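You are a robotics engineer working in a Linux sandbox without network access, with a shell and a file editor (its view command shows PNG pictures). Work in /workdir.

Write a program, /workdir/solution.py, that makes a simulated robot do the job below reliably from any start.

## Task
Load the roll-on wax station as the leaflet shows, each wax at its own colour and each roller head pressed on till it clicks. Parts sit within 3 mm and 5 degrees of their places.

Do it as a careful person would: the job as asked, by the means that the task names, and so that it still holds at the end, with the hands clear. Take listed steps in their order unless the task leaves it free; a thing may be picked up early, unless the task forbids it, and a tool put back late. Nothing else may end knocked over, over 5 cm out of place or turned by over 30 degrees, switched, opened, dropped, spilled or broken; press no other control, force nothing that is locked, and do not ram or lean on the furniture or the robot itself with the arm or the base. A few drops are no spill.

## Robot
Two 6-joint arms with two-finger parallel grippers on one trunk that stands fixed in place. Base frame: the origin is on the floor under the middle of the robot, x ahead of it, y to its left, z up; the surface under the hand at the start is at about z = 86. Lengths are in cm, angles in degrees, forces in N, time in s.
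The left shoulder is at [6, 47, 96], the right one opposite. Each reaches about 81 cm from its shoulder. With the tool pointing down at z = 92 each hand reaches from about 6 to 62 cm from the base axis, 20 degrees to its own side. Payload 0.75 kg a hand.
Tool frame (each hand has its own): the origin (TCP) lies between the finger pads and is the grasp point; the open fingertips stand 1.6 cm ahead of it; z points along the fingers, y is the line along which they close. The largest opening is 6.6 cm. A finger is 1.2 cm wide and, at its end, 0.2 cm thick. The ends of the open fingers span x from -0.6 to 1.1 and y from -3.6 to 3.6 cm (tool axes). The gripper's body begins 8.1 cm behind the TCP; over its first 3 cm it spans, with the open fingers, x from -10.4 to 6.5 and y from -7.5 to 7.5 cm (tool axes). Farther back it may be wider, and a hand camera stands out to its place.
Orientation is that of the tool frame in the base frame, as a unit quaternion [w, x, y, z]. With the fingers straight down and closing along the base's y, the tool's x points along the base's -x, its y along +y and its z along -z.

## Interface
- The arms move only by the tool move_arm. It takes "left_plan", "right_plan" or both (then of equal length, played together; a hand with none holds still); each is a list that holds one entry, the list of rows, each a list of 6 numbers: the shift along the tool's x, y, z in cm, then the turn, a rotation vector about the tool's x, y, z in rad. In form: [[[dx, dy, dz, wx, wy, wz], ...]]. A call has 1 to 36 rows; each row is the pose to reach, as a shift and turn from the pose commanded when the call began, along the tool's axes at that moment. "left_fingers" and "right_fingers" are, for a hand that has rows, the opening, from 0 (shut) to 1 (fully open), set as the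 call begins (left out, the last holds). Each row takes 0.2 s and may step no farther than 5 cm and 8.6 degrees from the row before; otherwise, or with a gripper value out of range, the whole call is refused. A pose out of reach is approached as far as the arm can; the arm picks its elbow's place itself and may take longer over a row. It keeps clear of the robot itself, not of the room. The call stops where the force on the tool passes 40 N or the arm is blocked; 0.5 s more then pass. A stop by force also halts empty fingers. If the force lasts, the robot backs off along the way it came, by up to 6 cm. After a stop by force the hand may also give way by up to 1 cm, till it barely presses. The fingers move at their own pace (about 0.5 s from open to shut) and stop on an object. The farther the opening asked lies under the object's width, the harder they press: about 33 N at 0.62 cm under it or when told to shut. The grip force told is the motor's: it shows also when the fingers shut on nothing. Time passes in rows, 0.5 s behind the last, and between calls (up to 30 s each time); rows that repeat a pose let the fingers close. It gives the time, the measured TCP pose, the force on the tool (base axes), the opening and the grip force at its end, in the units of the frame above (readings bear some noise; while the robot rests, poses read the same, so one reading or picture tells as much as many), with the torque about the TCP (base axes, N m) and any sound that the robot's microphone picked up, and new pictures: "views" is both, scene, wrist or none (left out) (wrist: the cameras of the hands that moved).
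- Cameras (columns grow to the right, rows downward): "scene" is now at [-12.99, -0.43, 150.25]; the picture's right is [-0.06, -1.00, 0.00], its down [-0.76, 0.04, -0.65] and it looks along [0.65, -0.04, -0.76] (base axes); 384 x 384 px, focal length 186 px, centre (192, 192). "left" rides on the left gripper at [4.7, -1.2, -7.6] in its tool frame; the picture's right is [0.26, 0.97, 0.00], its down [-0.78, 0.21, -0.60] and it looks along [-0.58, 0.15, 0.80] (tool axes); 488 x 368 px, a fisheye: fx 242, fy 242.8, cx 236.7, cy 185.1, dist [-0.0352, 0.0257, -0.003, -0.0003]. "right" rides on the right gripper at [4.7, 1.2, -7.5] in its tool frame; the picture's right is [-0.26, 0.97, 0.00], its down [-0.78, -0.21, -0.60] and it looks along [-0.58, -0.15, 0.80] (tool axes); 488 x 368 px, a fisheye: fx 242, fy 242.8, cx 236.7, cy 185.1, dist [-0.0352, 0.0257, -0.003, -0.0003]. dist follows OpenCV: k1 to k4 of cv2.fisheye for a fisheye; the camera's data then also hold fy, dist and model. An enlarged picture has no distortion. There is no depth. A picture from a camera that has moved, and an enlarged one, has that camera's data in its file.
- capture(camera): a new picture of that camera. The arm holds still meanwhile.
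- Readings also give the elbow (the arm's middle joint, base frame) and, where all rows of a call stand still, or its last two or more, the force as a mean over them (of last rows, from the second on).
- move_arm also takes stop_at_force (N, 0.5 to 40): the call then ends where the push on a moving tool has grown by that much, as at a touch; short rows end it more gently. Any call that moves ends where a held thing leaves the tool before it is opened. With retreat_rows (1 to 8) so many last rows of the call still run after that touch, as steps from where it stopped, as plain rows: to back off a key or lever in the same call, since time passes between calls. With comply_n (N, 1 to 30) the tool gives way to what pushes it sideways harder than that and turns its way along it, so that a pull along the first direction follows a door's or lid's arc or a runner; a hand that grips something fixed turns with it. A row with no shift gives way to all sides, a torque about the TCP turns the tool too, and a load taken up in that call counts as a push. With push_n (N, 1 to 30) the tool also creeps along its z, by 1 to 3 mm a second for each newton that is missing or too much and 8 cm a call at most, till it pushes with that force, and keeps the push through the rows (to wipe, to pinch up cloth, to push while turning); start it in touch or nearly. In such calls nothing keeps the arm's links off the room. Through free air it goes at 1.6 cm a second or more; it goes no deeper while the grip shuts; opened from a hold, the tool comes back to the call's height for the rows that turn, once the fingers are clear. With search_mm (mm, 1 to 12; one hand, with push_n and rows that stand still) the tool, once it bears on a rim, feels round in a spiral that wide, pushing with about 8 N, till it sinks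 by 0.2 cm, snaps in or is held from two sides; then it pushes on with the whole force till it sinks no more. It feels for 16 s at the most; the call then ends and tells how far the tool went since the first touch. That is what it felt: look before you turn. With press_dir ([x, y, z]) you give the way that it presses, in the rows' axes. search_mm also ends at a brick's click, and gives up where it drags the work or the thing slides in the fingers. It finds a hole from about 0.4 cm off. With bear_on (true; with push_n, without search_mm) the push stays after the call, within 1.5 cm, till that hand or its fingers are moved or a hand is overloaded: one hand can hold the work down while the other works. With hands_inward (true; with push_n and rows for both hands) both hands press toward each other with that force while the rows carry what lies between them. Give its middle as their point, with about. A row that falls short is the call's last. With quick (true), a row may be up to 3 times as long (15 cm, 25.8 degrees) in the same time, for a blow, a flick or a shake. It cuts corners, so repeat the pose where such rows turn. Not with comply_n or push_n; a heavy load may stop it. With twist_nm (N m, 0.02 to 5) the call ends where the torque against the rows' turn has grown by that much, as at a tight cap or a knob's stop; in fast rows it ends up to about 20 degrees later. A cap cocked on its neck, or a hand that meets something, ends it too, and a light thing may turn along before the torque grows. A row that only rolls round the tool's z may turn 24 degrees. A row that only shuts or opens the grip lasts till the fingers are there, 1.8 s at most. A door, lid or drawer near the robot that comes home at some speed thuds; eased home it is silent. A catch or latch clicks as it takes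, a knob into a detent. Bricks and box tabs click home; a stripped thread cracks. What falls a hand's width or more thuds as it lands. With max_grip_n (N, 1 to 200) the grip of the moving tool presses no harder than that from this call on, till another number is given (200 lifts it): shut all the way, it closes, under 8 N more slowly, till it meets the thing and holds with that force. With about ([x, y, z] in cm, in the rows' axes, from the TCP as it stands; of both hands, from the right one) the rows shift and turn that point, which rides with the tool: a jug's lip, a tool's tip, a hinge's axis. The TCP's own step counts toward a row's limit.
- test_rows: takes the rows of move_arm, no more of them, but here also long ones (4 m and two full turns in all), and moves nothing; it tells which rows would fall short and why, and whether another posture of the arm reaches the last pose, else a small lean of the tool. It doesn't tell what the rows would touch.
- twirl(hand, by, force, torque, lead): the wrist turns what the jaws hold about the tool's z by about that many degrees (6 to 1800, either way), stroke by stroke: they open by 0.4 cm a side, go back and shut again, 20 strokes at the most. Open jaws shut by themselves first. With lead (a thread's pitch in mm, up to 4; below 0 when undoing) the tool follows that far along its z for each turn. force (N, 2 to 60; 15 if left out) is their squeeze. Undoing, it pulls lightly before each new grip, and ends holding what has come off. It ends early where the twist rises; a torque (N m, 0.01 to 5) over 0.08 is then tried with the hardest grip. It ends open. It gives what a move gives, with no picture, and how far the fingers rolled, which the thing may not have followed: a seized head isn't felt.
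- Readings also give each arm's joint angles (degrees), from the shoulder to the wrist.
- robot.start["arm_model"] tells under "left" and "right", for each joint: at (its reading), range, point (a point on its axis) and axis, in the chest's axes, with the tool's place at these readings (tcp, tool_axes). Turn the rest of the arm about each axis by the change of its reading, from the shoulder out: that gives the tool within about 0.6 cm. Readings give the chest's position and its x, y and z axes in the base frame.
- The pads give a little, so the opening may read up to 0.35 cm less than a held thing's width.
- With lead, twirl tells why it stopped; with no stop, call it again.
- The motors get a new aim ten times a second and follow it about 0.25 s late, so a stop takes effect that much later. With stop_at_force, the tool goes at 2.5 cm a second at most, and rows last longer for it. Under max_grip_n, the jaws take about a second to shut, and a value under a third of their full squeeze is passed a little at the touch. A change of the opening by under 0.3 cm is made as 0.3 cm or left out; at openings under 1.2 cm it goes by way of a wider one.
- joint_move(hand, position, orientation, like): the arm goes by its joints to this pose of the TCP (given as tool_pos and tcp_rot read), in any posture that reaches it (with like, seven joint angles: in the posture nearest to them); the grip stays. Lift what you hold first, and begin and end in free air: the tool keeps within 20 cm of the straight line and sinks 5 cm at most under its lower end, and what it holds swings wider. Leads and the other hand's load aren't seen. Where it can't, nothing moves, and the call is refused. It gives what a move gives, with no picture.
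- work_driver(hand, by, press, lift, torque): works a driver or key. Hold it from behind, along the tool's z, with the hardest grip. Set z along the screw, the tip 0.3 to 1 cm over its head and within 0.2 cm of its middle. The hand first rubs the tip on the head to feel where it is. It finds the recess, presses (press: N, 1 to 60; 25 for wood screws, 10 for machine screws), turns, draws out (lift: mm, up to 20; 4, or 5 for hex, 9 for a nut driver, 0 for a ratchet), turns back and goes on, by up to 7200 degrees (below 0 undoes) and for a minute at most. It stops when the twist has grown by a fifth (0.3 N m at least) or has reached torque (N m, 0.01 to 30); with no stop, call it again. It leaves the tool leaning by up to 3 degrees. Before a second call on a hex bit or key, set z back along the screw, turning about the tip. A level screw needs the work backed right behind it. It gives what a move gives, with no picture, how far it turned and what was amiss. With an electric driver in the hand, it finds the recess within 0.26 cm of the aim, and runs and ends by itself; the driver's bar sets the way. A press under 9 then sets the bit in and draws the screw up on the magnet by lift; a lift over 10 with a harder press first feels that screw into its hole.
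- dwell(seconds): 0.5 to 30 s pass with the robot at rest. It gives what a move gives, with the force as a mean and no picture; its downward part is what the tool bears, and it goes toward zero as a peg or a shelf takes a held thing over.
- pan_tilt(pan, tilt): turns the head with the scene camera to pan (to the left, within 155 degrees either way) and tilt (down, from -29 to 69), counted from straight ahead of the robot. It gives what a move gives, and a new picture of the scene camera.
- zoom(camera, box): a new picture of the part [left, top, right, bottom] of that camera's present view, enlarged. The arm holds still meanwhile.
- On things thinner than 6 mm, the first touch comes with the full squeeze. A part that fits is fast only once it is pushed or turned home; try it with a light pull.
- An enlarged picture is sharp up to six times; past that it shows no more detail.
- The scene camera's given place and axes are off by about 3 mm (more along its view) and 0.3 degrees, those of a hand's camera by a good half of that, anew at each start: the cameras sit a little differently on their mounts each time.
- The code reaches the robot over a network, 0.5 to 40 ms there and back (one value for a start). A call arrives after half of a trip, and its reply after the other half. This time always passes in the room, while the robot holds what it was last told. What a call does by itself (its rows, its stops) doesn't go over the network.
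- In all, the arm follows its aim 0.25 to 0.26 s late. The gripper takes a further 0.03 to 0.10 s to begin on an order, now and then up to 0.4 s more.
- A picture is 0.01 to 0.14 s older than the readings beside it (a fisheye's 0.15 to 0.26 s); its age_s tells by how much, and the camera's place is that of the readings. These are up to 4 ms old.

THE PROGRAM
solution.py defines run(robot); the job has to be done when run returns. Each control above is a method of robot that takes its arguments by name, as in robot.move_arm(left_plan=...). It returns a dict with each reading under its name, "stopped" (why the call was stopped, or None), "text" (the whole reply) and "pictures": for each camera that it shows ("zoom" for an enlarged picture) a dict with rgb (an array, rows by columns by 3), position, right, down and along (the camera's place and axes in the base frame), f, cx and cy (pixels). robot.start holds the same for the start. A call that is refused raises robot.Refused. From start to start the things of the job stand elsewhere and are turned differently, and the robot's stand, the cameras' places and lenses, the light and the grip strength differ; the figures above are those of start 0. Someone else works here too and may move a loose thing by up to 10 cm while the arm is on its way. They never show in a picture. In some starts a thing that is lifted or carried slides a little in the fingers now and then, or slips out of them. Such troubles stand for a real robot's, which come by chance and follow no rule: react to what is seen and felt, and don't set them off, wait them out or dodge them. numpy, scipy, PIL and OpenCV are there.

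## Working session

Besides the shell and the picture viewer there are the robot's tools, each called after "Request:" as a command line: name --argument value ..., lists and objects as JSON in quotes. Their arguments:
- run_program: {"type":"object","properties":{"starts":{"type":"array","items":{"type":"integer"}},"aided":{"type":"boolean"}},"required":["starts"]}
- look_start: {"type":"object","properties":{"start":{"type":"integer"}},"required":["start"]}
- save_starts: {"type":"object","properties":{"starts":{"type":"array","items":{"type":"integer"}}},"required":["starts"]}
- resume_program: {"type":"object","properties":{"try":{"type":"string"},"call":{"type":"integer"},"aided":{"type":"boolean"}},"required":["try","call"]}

Start 0 reads:
time_s: 0.0
left_tool_pos: [30.07, 46.99, 115.67]
left_tcp_rot: [-0.006, -0.002, 1.0, -0.001]
left_contact_force: [0.0, -0.4, 0.3]
left_moment: [0.01, 0.02, -0.04]
left_grip_width: 6.59
left_gripper_force: 0.2
left_joint angles: [-0.1, -19.1, 0.0, 90.9, 0.1, 108.9, 0.1]
left_elbow: [1.79, 47.0, 126.29]
right_tool_pos: [28.61, -30.48, 117.32]
right_tcp_rot: [-0.005, -0.001, 1.0, -0.003]
right_contact_force: [0.5, -0.4, -0.9]
right_moment: [0.04, -0.01, 0.01]
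right_grip_width: 6.59
right_gripper_force: 0.0
right_joint angles: [36.0, -10.8, 0.0, 79.9, 0.2, 111.6, 36.0]
right_elbow: [6.21, -46.89, 126.6]
chest position: [-0.02, -0.01, 95.98]
chest axes: [[1.0, 0.0, 0.0], [0.0, 1.0, 0.0], [0.0, 0.0, 1.0]]
head pan, tilt: [-3.2, 49.8]
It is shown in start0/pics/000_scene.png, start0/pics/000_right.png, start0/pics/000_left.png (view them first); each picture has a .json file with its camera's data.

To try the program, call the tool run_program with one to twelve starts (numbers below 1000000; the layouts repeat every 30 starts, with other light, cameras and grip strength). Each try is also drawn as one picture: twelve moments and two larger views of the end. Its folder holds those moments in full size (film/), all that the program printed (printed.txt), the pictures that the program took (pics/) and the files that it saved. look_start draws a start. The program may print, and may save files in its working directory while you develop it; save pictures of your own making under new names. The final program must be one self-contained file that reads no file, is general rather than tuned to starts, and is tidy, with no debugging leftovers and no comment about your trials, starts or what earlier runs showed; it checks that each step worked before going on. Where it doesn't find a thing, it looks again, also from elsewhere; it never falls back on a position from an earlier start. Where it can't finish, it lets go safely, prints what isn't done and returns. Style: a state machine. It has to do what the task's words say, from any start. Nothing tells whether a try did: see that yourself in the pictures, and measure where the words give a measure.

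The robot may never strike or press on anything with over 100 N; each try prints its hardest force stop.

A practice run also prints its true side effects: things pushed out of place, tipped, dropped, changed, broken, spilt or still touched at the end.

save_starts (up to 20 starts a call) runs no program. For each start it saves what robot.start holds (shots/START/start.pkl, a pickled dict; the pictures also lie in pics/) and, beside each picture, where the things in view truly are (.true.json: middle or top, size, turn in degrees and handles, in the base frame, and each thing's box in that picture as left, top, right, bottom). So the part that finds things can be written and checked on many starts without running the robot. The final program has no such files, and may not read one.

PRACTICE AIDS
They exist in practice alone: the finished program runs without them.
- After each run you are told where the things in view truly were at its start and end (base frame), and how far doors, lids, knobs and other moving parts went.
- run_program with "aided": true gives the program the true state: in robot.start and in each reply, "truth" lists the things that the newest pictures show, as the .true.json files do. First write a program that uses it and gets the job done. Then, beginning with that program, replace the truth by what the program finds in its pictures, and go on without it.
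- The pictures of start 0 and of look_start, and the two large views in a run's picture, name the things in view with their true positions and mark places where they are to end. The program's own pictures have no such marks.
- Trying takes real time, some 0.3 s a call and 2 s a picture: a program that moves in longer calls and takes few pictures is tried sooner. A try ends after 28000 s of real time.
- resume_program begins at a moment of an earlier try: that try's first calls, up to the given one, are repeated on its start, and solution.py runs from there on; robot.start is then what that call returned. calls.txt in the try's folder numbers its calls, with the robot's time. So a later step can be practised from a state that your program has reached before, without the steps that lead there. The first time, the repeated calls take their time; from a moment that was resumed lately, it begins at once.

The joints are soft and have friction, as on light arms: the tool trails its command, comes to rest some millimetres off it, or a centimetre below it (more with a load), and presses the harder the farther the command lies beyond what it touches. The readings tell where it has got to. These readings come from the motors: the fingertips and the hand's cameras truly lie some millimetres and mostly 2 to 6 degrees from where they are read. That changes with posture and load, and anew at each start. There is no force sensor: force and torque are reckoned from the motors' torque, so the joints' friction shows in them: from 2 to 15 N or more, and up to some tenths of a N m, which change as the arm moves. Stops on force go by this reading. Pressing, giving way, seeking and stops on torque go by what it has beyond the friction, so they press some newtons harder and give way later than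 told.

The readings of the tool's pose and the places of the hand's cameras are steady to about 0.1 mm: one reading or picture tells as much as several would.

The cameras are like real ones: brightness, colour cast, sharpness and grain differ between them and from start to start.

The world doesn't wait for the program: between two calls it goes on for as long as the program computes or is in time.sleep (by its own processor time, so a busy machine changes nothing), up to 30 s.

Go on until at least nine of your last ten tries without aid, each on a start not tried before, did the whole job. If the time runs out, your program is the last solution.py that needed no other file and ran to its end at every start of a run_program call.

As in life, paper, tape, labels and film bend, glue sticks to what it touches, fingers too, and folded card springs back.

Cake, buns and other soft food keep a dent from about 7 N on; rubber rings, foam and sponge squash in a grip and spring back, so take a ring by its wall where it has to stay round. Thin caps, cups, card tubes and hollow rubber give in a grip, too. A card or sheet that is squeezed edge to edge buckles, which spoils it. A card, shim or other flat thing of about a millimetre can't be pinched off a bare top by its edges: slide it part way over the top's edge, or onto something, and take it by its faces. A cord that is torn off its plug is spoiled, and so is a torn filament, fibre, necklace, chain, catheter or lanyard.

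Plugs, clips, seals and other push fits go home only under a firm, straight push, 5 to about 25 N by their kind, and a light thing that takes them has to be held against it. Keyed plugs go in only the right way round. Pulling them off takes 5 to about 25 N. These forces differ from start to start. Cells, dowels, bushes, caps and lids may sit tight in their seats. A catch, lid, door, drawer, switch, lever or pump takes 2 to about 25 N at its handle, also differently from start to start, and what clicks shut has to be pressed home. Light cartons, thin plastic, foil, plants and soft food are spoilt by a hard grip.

```bash
cd /workdir; ls -laR . | head -50; cat start0/pics/*.json; nproc; free -g; python3 -c "import cv2, scipy, numpy; print(cv2.__version__, scipy.__version__, numpy.__version__)"
```

```text
.:
total 16
drwxr-xr-x  4 agent agent 4096 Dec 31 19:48 .
drwxr-xr-x 22 root  root  4096 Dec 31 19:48 ..
drwxr-xr-x  2 agent agent 4096 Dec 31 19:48 pics
drwxr-xr-x  3 agent agent 4096 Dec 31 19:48 start0

./pics:
total 8
drwxr-xr-x 2 agent agent 4096 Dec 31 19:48 .
drwxr-xr-x 4 agent agent 4096 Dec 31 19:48 ..

./start0:
total 12
drwxr-xr-x 3 agent agent 4096 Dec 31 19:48 .
drwxr-xr-x 4 agent agent 4096 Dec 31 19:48 ..
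drwxr-xr-x 2 agent agent 4096 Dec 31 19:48 pics

./start0/pics:
total 820
drwxr-xr-x 2 agent agent   4096 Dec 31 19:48 .
drwxr-xr-x 3 agent agent   4096 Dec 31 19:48 ..
-rw-r--r-- 1 agent agent    273 Jan  1  1970 000_left.json
-rw-r--r-- 1 agent agent 288431 Jan  1  1970 000_left.png
-rw-r--r-- 1 agent agent    273 Jan  1  1970 000_right.json
-rw-r--r-- 1 agent agent 260248 Jan  1  1970 000_right.png
-rw-r--r-- 1 agent agent    196 Jan  1  1970 000_scene.json
-rw-r--r-- 1 agent agent 262160 Jan  1  1970 000_scene.png
{"position": [25.43, 45.78, 123.26], "right": [-0.2595, 0.9658, 0.0016], "down": [0.7822, 0.2091, 0.5869], "along": [0.5665, 0.1535, -0.8097], "f": 242.0, "cx": 236.7, "cy": 185.1, "fy": 242.8, "dist": [-0.0352, 0.0257, -0.003, -0.0003], "model": "fisheye", "age_s": 0.204}{"position": [24.0, -29.17, 124.91], "right": [0.2541, 0.9672, -0.0079], "down": [0.7828, -0.2008, 0.589], "along": [0.5681, -0.1557, -0.808], "f": 242.0, "cx": 236.7, "cy": 185.1, "fy": 242.8, "dist": [-0.0352, 0.0257, -0.003, -0.0003], "model": "fisheye", "age_s": 0.216}{"position": [-12.99, -0.43, 150.25], "right": [-0.0559, -0.9984, 0.0], "down": [-0.7621, 0.0427, -0.646], "along": [0.645, -0.0361, -0.7633], "f": 185.6, "cx": 192.0, "cy": 192.0, "age_s": 0.033}2
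               total        used        free      shared  buff/cache   available
Mem:               3           0           3           0           0           3
Swap:              0           0           0
4.12.0 1.16.1 2.3.5
```

View /workdir/start0/pics/000_scene.png

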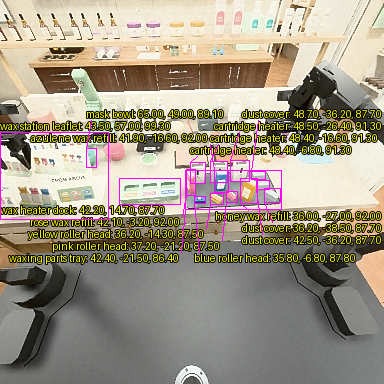

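View /workdir/start0/pics/000_right.png

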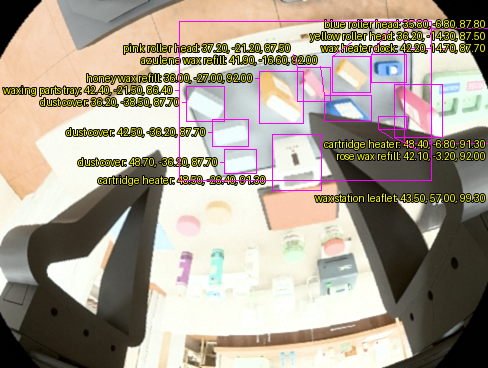

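View /workdir/start0/pics/000_left.png

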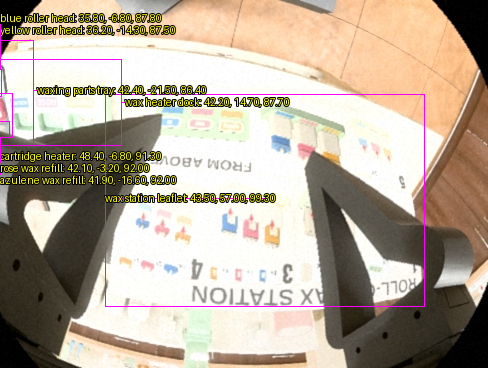

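Request:
save_starts --starts '[0,1,2,3,4,5,6,7,8,9,10,11,12,13,14,15,16,17,18,19]'

```text
shots/0: start.pkl, pics/000_scene.true.json, pics/000_right.true.json, pics/000_left.true.json
shots/1: start.pkl, pics/000_scene.true.json, pics/000_right.true.json, pics/000_left.true.json
shots/2: start.pkl, pics/000_scene.true.json, pics/000_right.true.json, pics/000_left.true.json
shots/3: start.pkl, pics/000_scene.true.json, pics/000_right.true.json, pics/000_left.true.json
shots/4: start.pkl, pics/000_scene.true.json, pics/000_right.true.json, pics/000_left.true.json
shots/5: start.pkl, pics/000_scene.true.json, pics/000_right.true.json, pics/000_left.true.json
shots/6: start.pkl, pics/000_scene.true.json, pics/000_right.true.json, pics/000_left.true.json
shots/7: start.pkl, pics/000_scene.true.json, pics/000_right.true.json, pics/000_left.true.json
shots/8: start.pkl, pics/000_scene.true.json, pics/000_right.true.json, pics/000_left.true.json
shots/9: start.pkl, pics/000_scene.true.json, pics/000_right.true.json, pics/000_left.true.json
shots/10: start.pkl, pics/000_scene.true.json, pics/000_right.true.json, pics/000_left.true.json
shots/11: start.pkl, pics/000_scene.true.json, pics/000_right.true.json, pics/000_left.true.json
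shots/12: start.pkl, pics/000_scene.true.json, pics/000_right.true.json, pics/000_left.true.json
shots/13: start.pkl, pics/000_scene.true.json, pics/000_right.true.json, pics/000_left.true.json
shots/14: start.pkl, pics/000_scene.true.json, pics/000_right.true.json, pics/000_left.true.json
shots/15: start.pkl, pics/000_scene.true.json, pics/000_right.true.json, pics/000_left.true.json
shots/16: start.pkl, pics/000_scene.true.json, pics/000_right.true.json, pics/000_left.true.json
shots/17: start.pkl, pics/000_scene.true.json, pics/000_right.true.json, pics/000_left.true.json
shots/18: start.pkl, pics/000_scene.true.json, pics/000_right.true.json, pics/000_left.true.json
shots/19: start.pkl, pics/000_scene.true.json, pics/000_right.true.json, pics/000_left.true.json
```

Request:
look_start --start 1

```text
time_s: 0.0
left_tool_pos: [31.48, 16.0, 108.24]
left_tcp_rot: [-0.004, 0.002, 1.0, 0.005]
left_contact_force: [0.7, 0.3, -0.2]
left_moment: [-0.04, 0.0, -0.05]
left_grip_width: 6.59
left_gripper_force: 0.1
left_joint angles: [50.6, 9.1, 0.0, 74.2, 0.1, 97.6, 50.4]
left_elbow: [12.71, 38.8, 124.71]
right_tool_pos: [26.86, -10.59, 110.5]
right_tcp_rot: [-0.004, -0.002, 1.0, -0.007]
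right_contact_force: [0.1, -0.1, -0.3]
right_moment: [0.0, -0.03, 0.0]
right_grip_width: 6.59
right_gripper_force: 0.0
right_joint angles: [60.2, 14.1, 0.0, 62.8, 0.0, 104.1, 59.9]
right_elbow: [12.5, -35.7, 123.69]
chest position: [-0.0, -0.01, 96.0]
chest axes: [[1.0, 0.0, 0.0], [0.0, 1.0, 0.0], [0.0, 0.0, 1.0]]
head pan, tilt: [7.2, 55.9]
pictures: runs/002_start1/pics/000_scene.png, runs/002_start1/pics/000_right.png, runs/002_start1/pics/000_left.png
```

```bash
cd /workdir; ls shots/0 shots/0/pics; cat shots/0/pics/000_scene.true.json; echo; python3 -c "
import pickle
d=pickle.load(open('shots/0/start.pkl','rb'))
for k,v in d.items():
    if k!='pictures': print(k, v)
for k,v in d['pictures'].items(): print(k,{a:(b if a!='rgb' else b.shape) for a,b in v.items()})
"
```

```text
shots/0:
pics
start.pkl

shots/0/pics:
000_left.json
000_left.png
000_left.true.json
000_right.json
000_right.png
000_right.true.json
000_scene.json
000_scene.png
000_scene.true.json
{"time_s": 0.0, "things": [{"name": "wax heater dock", "centre": [42.2, 14.7, 87.7], "size": [25.6, 10.8, 3.4], "yaw": -88.0, "tilt": 0, "foot_top_z": [86.0, 89.4], "box": [119, 178, 180, 204]}, {"name": "cartridge heater", "centre": [48.4, -6.8, 91.3], "size": [6.5, 3.7, 9.8], "yaw": -90.0, "tilt": 0, "foot_top_z": [86.4, 96.2], "box": [190, 162, 205, 183]}, {"name": "honey wax refill", "centre": [36.0, -27.0, 92.0], "size": [5.0, 2.2, 11.2], "yaw": 43.0, "tilt": 0, "foot_top_z": [86.4, 97.6], "box": [240, 178, 257, 203]}, {"name": "dust cover", "centre": [36.2, -38.5, 87.7], "size": [5.6, 2.8, 2.6], "yaw": 42.0, "tilt": 0, "foot_top_z": [86.4, 89.0], "box": [264, 188, 280, 202]}, {"name": "cartridge heater", "centre": [48.4, -16.6, 91.3], "size": [6.5, 3.7, 9.8], "yaw": -90.0, "tilt": 0, "foot_top_z": [86.4,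 96.2], "box": [210, 161, 227, 182]}, {"name": "rose wax refill", "centre": [42.1, -3.2, 92.0], "size": [5.0, 2.2, 11.2], "yaw": 22.0, "tilt": 0, "foot_top_z": [86.4, 97.6], "box": [186, 169, 195, 195]}, {"name": "dust cover", "centre": [42.5, -36.2, 87.7], "size": [5.6, 2.8, 2.6], "yaw": -90.0, "tilt": 0, "foot_top_z": [86.4, 89.0], "box": [256, 180, 269, 189]}, {"name": "cartridge heater", "centre": [48.5, -26.4, 91.3], "size": [6.5, 3.7, 9.8], "yaw": -90.0, "tilt": 0, "foot_top_z": [86.4, 96.2], "box": [230, 160, 249, 181]}, {"name": "azulene wax refill", "centre": [41.9, -16.6, 92.0], "size": [5.0, 2.2, 11.2], "yaw": -90.0, "tilt": 0, "foot_top_z": [86.4, 97.6], "box": [214, 170, 228, 192]}, {"name": "dust cover", "centre": [48.7, -36.2, 87.7], "size": [5.6, 2.8, 2.6], "yaw": -90.0, "tilt": 0, "foot_top_z": [86.4, 89.0], "box": [251, 171, 265, 179]}, {"name": "yellow roller head", "centre": [36.2, -14.3, 87.5], "size": [5.0, 2.2, 2.8], "yaw": 47.0, "tilt": 90, "foot_top_z": [86.4, 88.6], "box": [210, 193, 223, 204]}, {"name": "pink roller head", "centre": [37.2, -21.2, 87.5], "size": [5.0, 2.2, 2.8], "yaw": 30.0, "tilt": 90, "foot_top_z": [86.4, 88.6], "box": [226, 191, 237, 202]}, {"name": "blue roller head", "centre": [35.8, -6.8, 87.8], "size": [5.0, 2.2, 2.8], "yaw": -90.0, "tilt": 0, "foot_top_z": [86.4, 89.2], "box": [194, 196, 205, 203]}, {"name": "wax station leaflet", "centre": [43.5, 57.0, 99.3], "size": [42.0, 19.3, 26.5], "yaw": -84.0, "tilt": 0, "foot_top_z": [86.0, 112.5], "box": [0, 132, 108, 219]}, {"name": "waxing parts tray", "centre": [42.4, -21.5, 86.4], "size": [41.0, 20.5, 0.9], "yaw": -90.0, "tilt": 0, "foot_top_z": [86.0, 86.9], "box": [185, 170, 281, 209]}, {"name": "mask bowl", "centre": [65.0, 49.0, 89.1], "size": [10.4, 9.9, 6.3], "yaw": 90.0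, "tilt": 0, "foot_top_z": [86.0, 92.3], "box": [86, 148, 96, 167]}]}
stopped None
text time_s: 0.0
left_tool_pos: [30.07, 46.99, 115.67]
left_tcp_rot: [-0.006, -0.002, 1.0, -0.001]
left_contact_force: [0.0, -0.4, 0.3]
left_moment: [0.01, 0.02, -0.04]
left_grip_width: 6.59
left_gripper_force: 0.2
left_joint angles: [-0.1, -19.1, 0.0, 90.9, 0.1, 108.9, 0.1]
left_elbow: [1.79, 47.0, 126.29]
right_tool_pos: [28.61, -30.48, 117.32]
right_tcp_rot: [-0.005, -0.001, 1.0, -0.003]
right_contact_force: [0.5, -0.4, -0.9]
right_moment: [0.04, -0.01, 0.01]
right_grip_width: 6.59
right_gripper_force: 0.0
right_joint angles: [36.0, -10.8, 0.0, 79.9, 0.2, 111.6, 36.0]
right_elbow: [6.21, -46.89, 126.6]
chest position: [-0.02, -0.01, 95.98]
chest axes: [[1.0, 0.0, 0.0], [0.0, 1.0, 0.0], [0.0, 0.0, 1.0]]
head pan, tilt: [-3.2, 49.8]
time_s 0.0
left_tool_pos [30.07, 46.99, 115.67]
left_tcp_rot [-0.006, -0.002, 1.0, -0.001]
left_contact_force [0.0, -0.4, 0.3]
left_moment [0.01, 0.02, -0.04]
left_grip_width 6.59
left_gripper_force 0.2
left_joint angles [-0.1, -19.1, 0.0, 90.9, 0.1, 108.9, 0.1]
left_elbow [1.79, 47.0, 126.29]
right_tool_pos [28.61, -30.48, 117.32]
right_tcp_rot [-0.005, -0.001, 1.0, -0.003]
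right_contact_force [0.5, -0.4, -0.9]
right_moment [0.04, -0.01, 0.01]
right_grip_width 6.59
right_gripper_force 0.0
right_joint angles [36.0, -10.8, 0.0, 79.9, 0.2, 111.6, 36.0]
right_elbow [6.21, -46.89, 126.6]
chest position [-0.02, -0.01, 95.98]
chest axes [[1.0, 0.0, 0.0], [0.0, 1.0, 0.0], [0.0, 0.0, 1.0]]
head pan, tilt [-3.2, 49.8]
arm_model {'left': {'at': [-0.07, -19.1, 0.0, 90.94, 0.08, 108.9, 0.11], 'range': [[-175.0, 175.0], [-104.0, 70.0], [0.0, 0.0], [2.0, 178.0], [-175.0, 175.0], [-105.0, 126.0], [-175.0, 175.0]], 'point': [[6.0, 47.0, -4.8], [6.0, 47.0, 0.0], [6.0, 47.0, 0.0], [1.81, 46.99, 30.3], [20.81, 47.02, 36.53], [30.32, 47.03, 39.65], [30.18, 47.02, 29.17]], 'axis': [[0.0, 0.0, -1.0], [-0.0012, 1.0, 0.0], [0.0, 0.0, 0.0], [-0.0012, 1.0, 0.0], [-0.9502, -0.0012, -0.3117], [-0.0008, 1.0, -0.0013], [0.0129, 0.0013, 0.9999]], 'slides': [False, False, False, False, False, False, False], 'tcp': [30.06, 47.0, 19.67], 'tool_axes': [[-0.9999, -0.0035, 0.0121], [-0.0035, 1.0, -0.0013], [-0.0121, -0.0013, -0.9999]]}, 'right': {'at': [36.04, -10.8, 0.0, 79.88, 0.18, 111.64, 35.96], 'range': [[-175.0, 175.0], [-104.0, 70.0], [0.0, 0.0], [2.0, 178.0], [-175.0, 175.0], [-105.0, 126.0], [-175.0, 175.0]], 'point': [[6.0, -47.0, -4.81], [6.0, -47.0, 0.0], [6.0, -47.0, 0.0], [6.19, -46.86, 30.58], [21.29, -35.87, 37.72], [28.85, -30.38, 41.29], [28.72, -30.43, 30.82]], 'axis': [[0.0, 0.0, 1.0], [-0.5883, 0.8087, 0.0], [0.0, 0.0, 0.0], [-0.5883, 0.8087, 0.0], [0.7554, 0.5495, 0.357], [-0.5892, 0.808, 0.0029], [-0.0119, -0.0051, -0.9999]], 'slides': [False, False, False, False, False, False, False], 'tcp': [28.62, -30.48, 21.32], 'tool_axes': [[-0.9999, -0.0016, 0.0111], [-0.0017, 1.0, -0.0051], [-0.0111, -0.0051, -0.9999]]}}
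scene {'position': array([-12.99,  -0.43, 150.25]), 'right': array([-0.0559, -0.9984,  0.    ]), 'down': array([-0.7621,  0.0427, -0.646 ]), 'along': array([ 0.645 , -0.0361, -0.7633]), 'f': 185.6, 'cx': 192.0, 'cy': 192.0, 'age_s': 0.033, 'rgb': (384, 384, 3)}
right {'position': array([ 24.  , -29.17, 124.91]), 'right': array([ 0.2541,  0.9672, -0.0079]), 'down': array([ 0.7828, -0.2008,  0.589 ]), 'along': array([ 0.5681, -0.1557, -0.808 ]), 'f': 242.0, 'cx': 236.7, 'cy': 185.1, 'fy': 242.8, 'dist': array([-0.0352,  0.0257, -0.003 , -0.0003]), 'model': 'fisheye', 'age_s': 0.216, 'rgb': (368, 488, 3)}
left {'position': array([ 25.43,  45.78, 123.26]), 'right': array([-0.2595,  0.9658,  0.0016]), 'down': array([0.7822, 0.2091, 0.5869]), 'along': array([ 0.5665,  0.1535, -0.8097]), 'f': 242.0, 'cx': 236.7, 'cy': 185.1, 'fy': 242.8, 'dist': array([-0.0352,  0.0257, -0.003 , -0.0003]), 'model': 'fisheye', 'age_s': 0.204, 'rgb': (368, 488, 3)}
```

View /workdir/runs/002_start1/pics/000_scene.png

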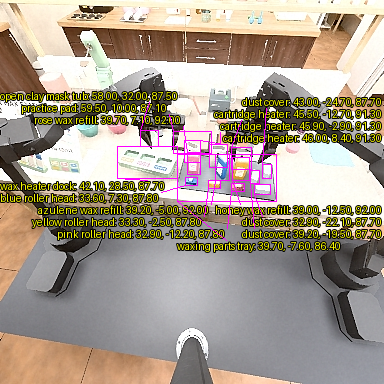

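```bash
cd /workdir; cat > solution.py <<'EOF'
import numpy as np
from PIL import Image
def run(robot):
    def z(name, box, cam='scene'):
        r = robot.zoom(camera=cam, box=box)
        p = r['pictures']['zoom']
        print(name, {k:(v if k!='rgb' else v.shape) for k,v in p.items()})
    z('dock',[115,155,185,225])
    z('tray',[180,140,290,230])
    z('tray',[180,150,244,214])
    z('tray',[225,150,289,214])
    r = robot.pan_tilt(pan=45, tilt=35)
    print(r['text'])
    z('leaf',[130,130,260,260])
    z('left',[100,90,430,310],'left')
    z('right',[170,20,440,200],'right')
EOF
```

```text
(no output)
```

Request:
run_program --starts '[0]'

```text
start 0: the program ran to its end; ended at 2 s after 8 calls; force stops 0; side effects: none; picture: runs/003_start0/film.png
truly, at the start (base frame, cm): wax heater dock middle [42.2, 14.7, 87.7], turned -88.0 degrees; cartridge heater middle [48.4, -6.8, 91.3], turned -90.0 degrees; honey wax refill middle [36.0, -27.0, 92.0], turned 43.0 degrees; dust cover middle [36.2, -38.5, 87.7], turned 42.0 degrees; cartridge heater middle [48.4, -16.6, 91.3], turned -90.0 degrees; rose wax refill middle [42.1, -3.2, 92.0], turned 22.0 degrees; dust cover middle [42.5, -36.2, 87.7], turned -90.0 degrees; cartridge heater middle [48.5, -26.4, 91.3], turned -90.0 degrees; azulene wax refill middle [41.9, -16.6, 92.0], turned -90.0 degrees; dust cover middle [48.7, -36.2, 87.7], turned -90.0 degrees; yellow roller head middle [36.2, -14.3, 87.5], turned 47.0 degrees; pink roller head middle [37.2, -21.2, 87.5], turned 30.0 degrees; blue roller head middle [35.8, -6.8, 87.8], turned -90.0 degrees; wax station leaflet middle [43.5, 57.0, 99.3], turned -84.0 degrees; waxing parts tray middle [42.4, -21.5, 86.4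], turned -90.0 degrees; mask bowl middle [65.0, 49.0, 89.1], turned 90.0 degrees
truly, at the end (base frame, cm): wax heater dock middle [42.2, 14.7, 87.7], turned -88.0 degrees; cartridge heater middle [48.4, -6.8, 91.3], turned -90.0 degrees; honey wax refill middle [36.0, -27.0, 92.0], turned 43.0 degrees; dust cover middle [36.2, -38.5, 87.7], turned 42.0 degrees; cartridge heater middle [48.4, -16.6, 91.3], turned -90.0 degrees; rose wax refill middle [42.1, -3.2, 92.0], turned 22.0 degrees; dust cover middle [42.5, -36.2, 87.7], turned -90.0 degrees; cartridge heater middle [48.5, -26.4, 91.3], turned -90.0 degrees; azulene wax refill middle [41.9, -16.6, 92.0], turned -90.0 degrees; dust cover middle [48.7, -36.2, 87.7], turned -90.0 degrees; yellow roller head middle [36.2, -14.3, 87.5], turned 47.0 degrees; pink roller head middle [37.2, -21.2, 87.5], turned 30.0 degrees; blue roller head middle [35.8, -6.8, 87.8], turned -90.0 degrees; wax station leaflet middle [43.5, 57.0, 99.3], turned -84.0 degrees; waxing parts tray middle [42.4, -21.5, 86.4], turned -90.0 degrees
rray([-0.0559, -0.9984,  0.    ]), 'down': array([-0.7621,  0.0427, -0.646 ]), 'along': array([ 0.645 , -0.0361, -0.7633]), 'f': 1018.4, 'cx': 422.4, 'cy': 203.0, 'age_s': 0.04, 'rgb': (384, 384, 3)}
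tray {'position': array([-12.99,  -0.43, 150.25]), 'right': array([-0.0559, -0.9984,  0.    ]), 'down': array([-0.7621,  0.0427, -0.646 ]), 'along': array([ 0.645 , -0.0361, -0.7633]), 'f': 648.1, 'cx': 41.9, 'cy': 216.4, 'age_s': 0.036, 'rgb': (384, 384, 3)}
tray {'position': array([-12.99,  -0.43, 150.25]), 'right': array([-0.0559, -0.9984,  0.    ]), 'down': array([-0.7621,  0.0427, -0.646 ]), 'along': array([ 0.645 , -0.0361, -0.7633]), 'f': 1113.9, 'cx': 72.0, 'cy': 252.0, 'age_s': 0.043, 'rgb': (384, 384, 3)}
tray {'position': array([-12.99,  -0.43, 150.25]), 'right': array([-0.0559, -0.9984,  0.    ]), 'down': array([-0.7621,  0.0427, -0.646 ]), 'along': array([ 0.645 , -0.0361, -0.7633]), 'f': 1113.9, 'cx': -198.0, 'cy': 252.0, 'age_s': 0.05, 'rgb': (384, 384, 3)}
time_s: 1.7
left_tool_pos: [30.08, 46.99, 115.67]
left_tcp_rot: [-0.006, -0.002, 1.0, -0.001]
left_contact_force: [0.3, 0.5, 1.1]
left_moment: [0.05, 0.09, 0.04]
left_grip_width: 6.59
left_gripper_force: 0.0
left_joint angles: [-0.1, -19.1, 0.0, 90.9, 0.1, 108.9, 0.1]
left_elbow: [1.79, 47.0, 126.29]
right_tool_pos: [28.61, -30.48, 117.32]
right_tcp_rot: [-0.005, -0.001, 1.0, -0.003]
right_contact_force: [-0.6, -0.3, -0.8]
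right_moment: [0.08, -0.19, 0.0]
right_grip_width: 6.59
right_gripper_force: 0.1
right_joint angles: [36.0, -10.8, 0.0, 79.9, 0.2, 111.7, 36.0]
right_elbow: [6.21, -46.89, 126.6]
chest position: [-0.02, -0.01, 95.98]
chest axes: [[1.0, 0.0, 0.0], [0.0, 1.0, 0.0], [0.0, 0.0, 1.0]]
head pan, tilt: [44.9, 35.0]
leaf {'position': array([-14.46,   6.22, 152.39]), 'right': array([ 0.7061, -0.7081,  0.    ]), 'down': array([-0.4059, -0.4048, -0.8194]), 'along': array([ 0.5802,  0.5786, -0.5732]), 'f': 548.4, 'cx': 183.1, 'cy': 183.1, 'age_s': 0.026, 'rgb': (384, 384, 3)}
left {'position': array([ 25.43,  45.78, 123.26]), 'right': array([-0.2595,  0.9658,  0.0016]), 'down': array([0.7823, 0.2091, 0.5868]), 'along': array([ 0.5664,  0.1535, -0.8098]), 'f': 252.7, 'cx': 182.4, 'cy': 215.8, 'age_s': 0.227, 'rgb': (488, 488, 3)}
right {'position': array([ 24.01, -29.17, 124.91]), 'right': array([ 0.2541,  0.9672, -0.008 ]), 'down': array([ 0.7828, -0.2008,  0.5889]), 'along': array([ 0.568 , -0.1559, -0.8081]), 'f': 264.3, 'cx': 91.0, 'cy': 393.4, 'age_s': 0.212, 'rgb': (488, 488, 3)}
```

```bash
cd /workdir; ls -R runs/003_start0; cat runs/003_start0/calls.txt; cat > tools.py <<'EOF'
import sys, numpy as np, cv2
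def mont(files, out, cols=2, scale=1.0):
    ims=[cv2.imread(f) if isinstance(f,str) else f for f in files]
    ims=[cv2.resize(i,None,fx=scale,fy=scale,interpolation=cv2.INTER_CUBIC if scale>=1 else cv2.INTER_AREA) for i in ims]
    h=max(i.shape[0] for i in ims); w=max(i.shape[1] for i in ims)
    rows=(len(ims)+cols-1)//cols
    M=np.zeros((rows*h,cols*w,3),np.uint8)
    for k,i in enumerate(ims):
        M[(k//cols)*h:(k//cols)*h+i.shape[0],(k%cols)*w:(k%cols)*w+i.shape[1]]=i
    cv2.imwrite(out,M)
if __name__=='__main__':
    mont(sys.argv[4:],sys.argv[1],int(sys.argv[2]),float(sys.argv[3]))
EOF
mkdir -p v; python3 tools.py v/a.png 2 2 $(ls runs/003_start0/pics/*zoom*.png | head -4); python3 tools.py v/b.png 2 1.6 $(ls runs/003_start0/pics/*zoom*.png | tail -3) runs/003_start0/pics/005_scene.png
```

```text
runs/003_start0:
calls.txt
film
film.png
pics
printed.txt
solution.py

runs/003_start0/film:
00_0s.png
01_0s.png
02_0s.png
03_2s.png
04_2s.png
05_2s.png
06_2s.png
07_2s.png
08_2s.png
09_2s.png
10_2s.png
11_2s.png

runs/003_start0/pics:
000_left.json
000_left.png
000_right.json
000_right.png
000_scene.json
000_scene.png
001_zoom.json
001_zoom.png
002_zoom.json
002_zoom.png
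003_zoom.json
003_zoom.png
004_zoom.json
004_zoom.png
005_scene.json
005_scene.png
006_zoom.json
006_zoom.png
007_zoom.json
007_zoom.png
008_zoom.json
008_zoom.png
1 0.0 s zoom
2 0.1 s zoom
3 0.1 s zoom
4 0.1 s zoom
5 1.7 s pan_tilt
6 1.8 s zoom
7 1.8 s zoom
8 1.9 s zoom
```

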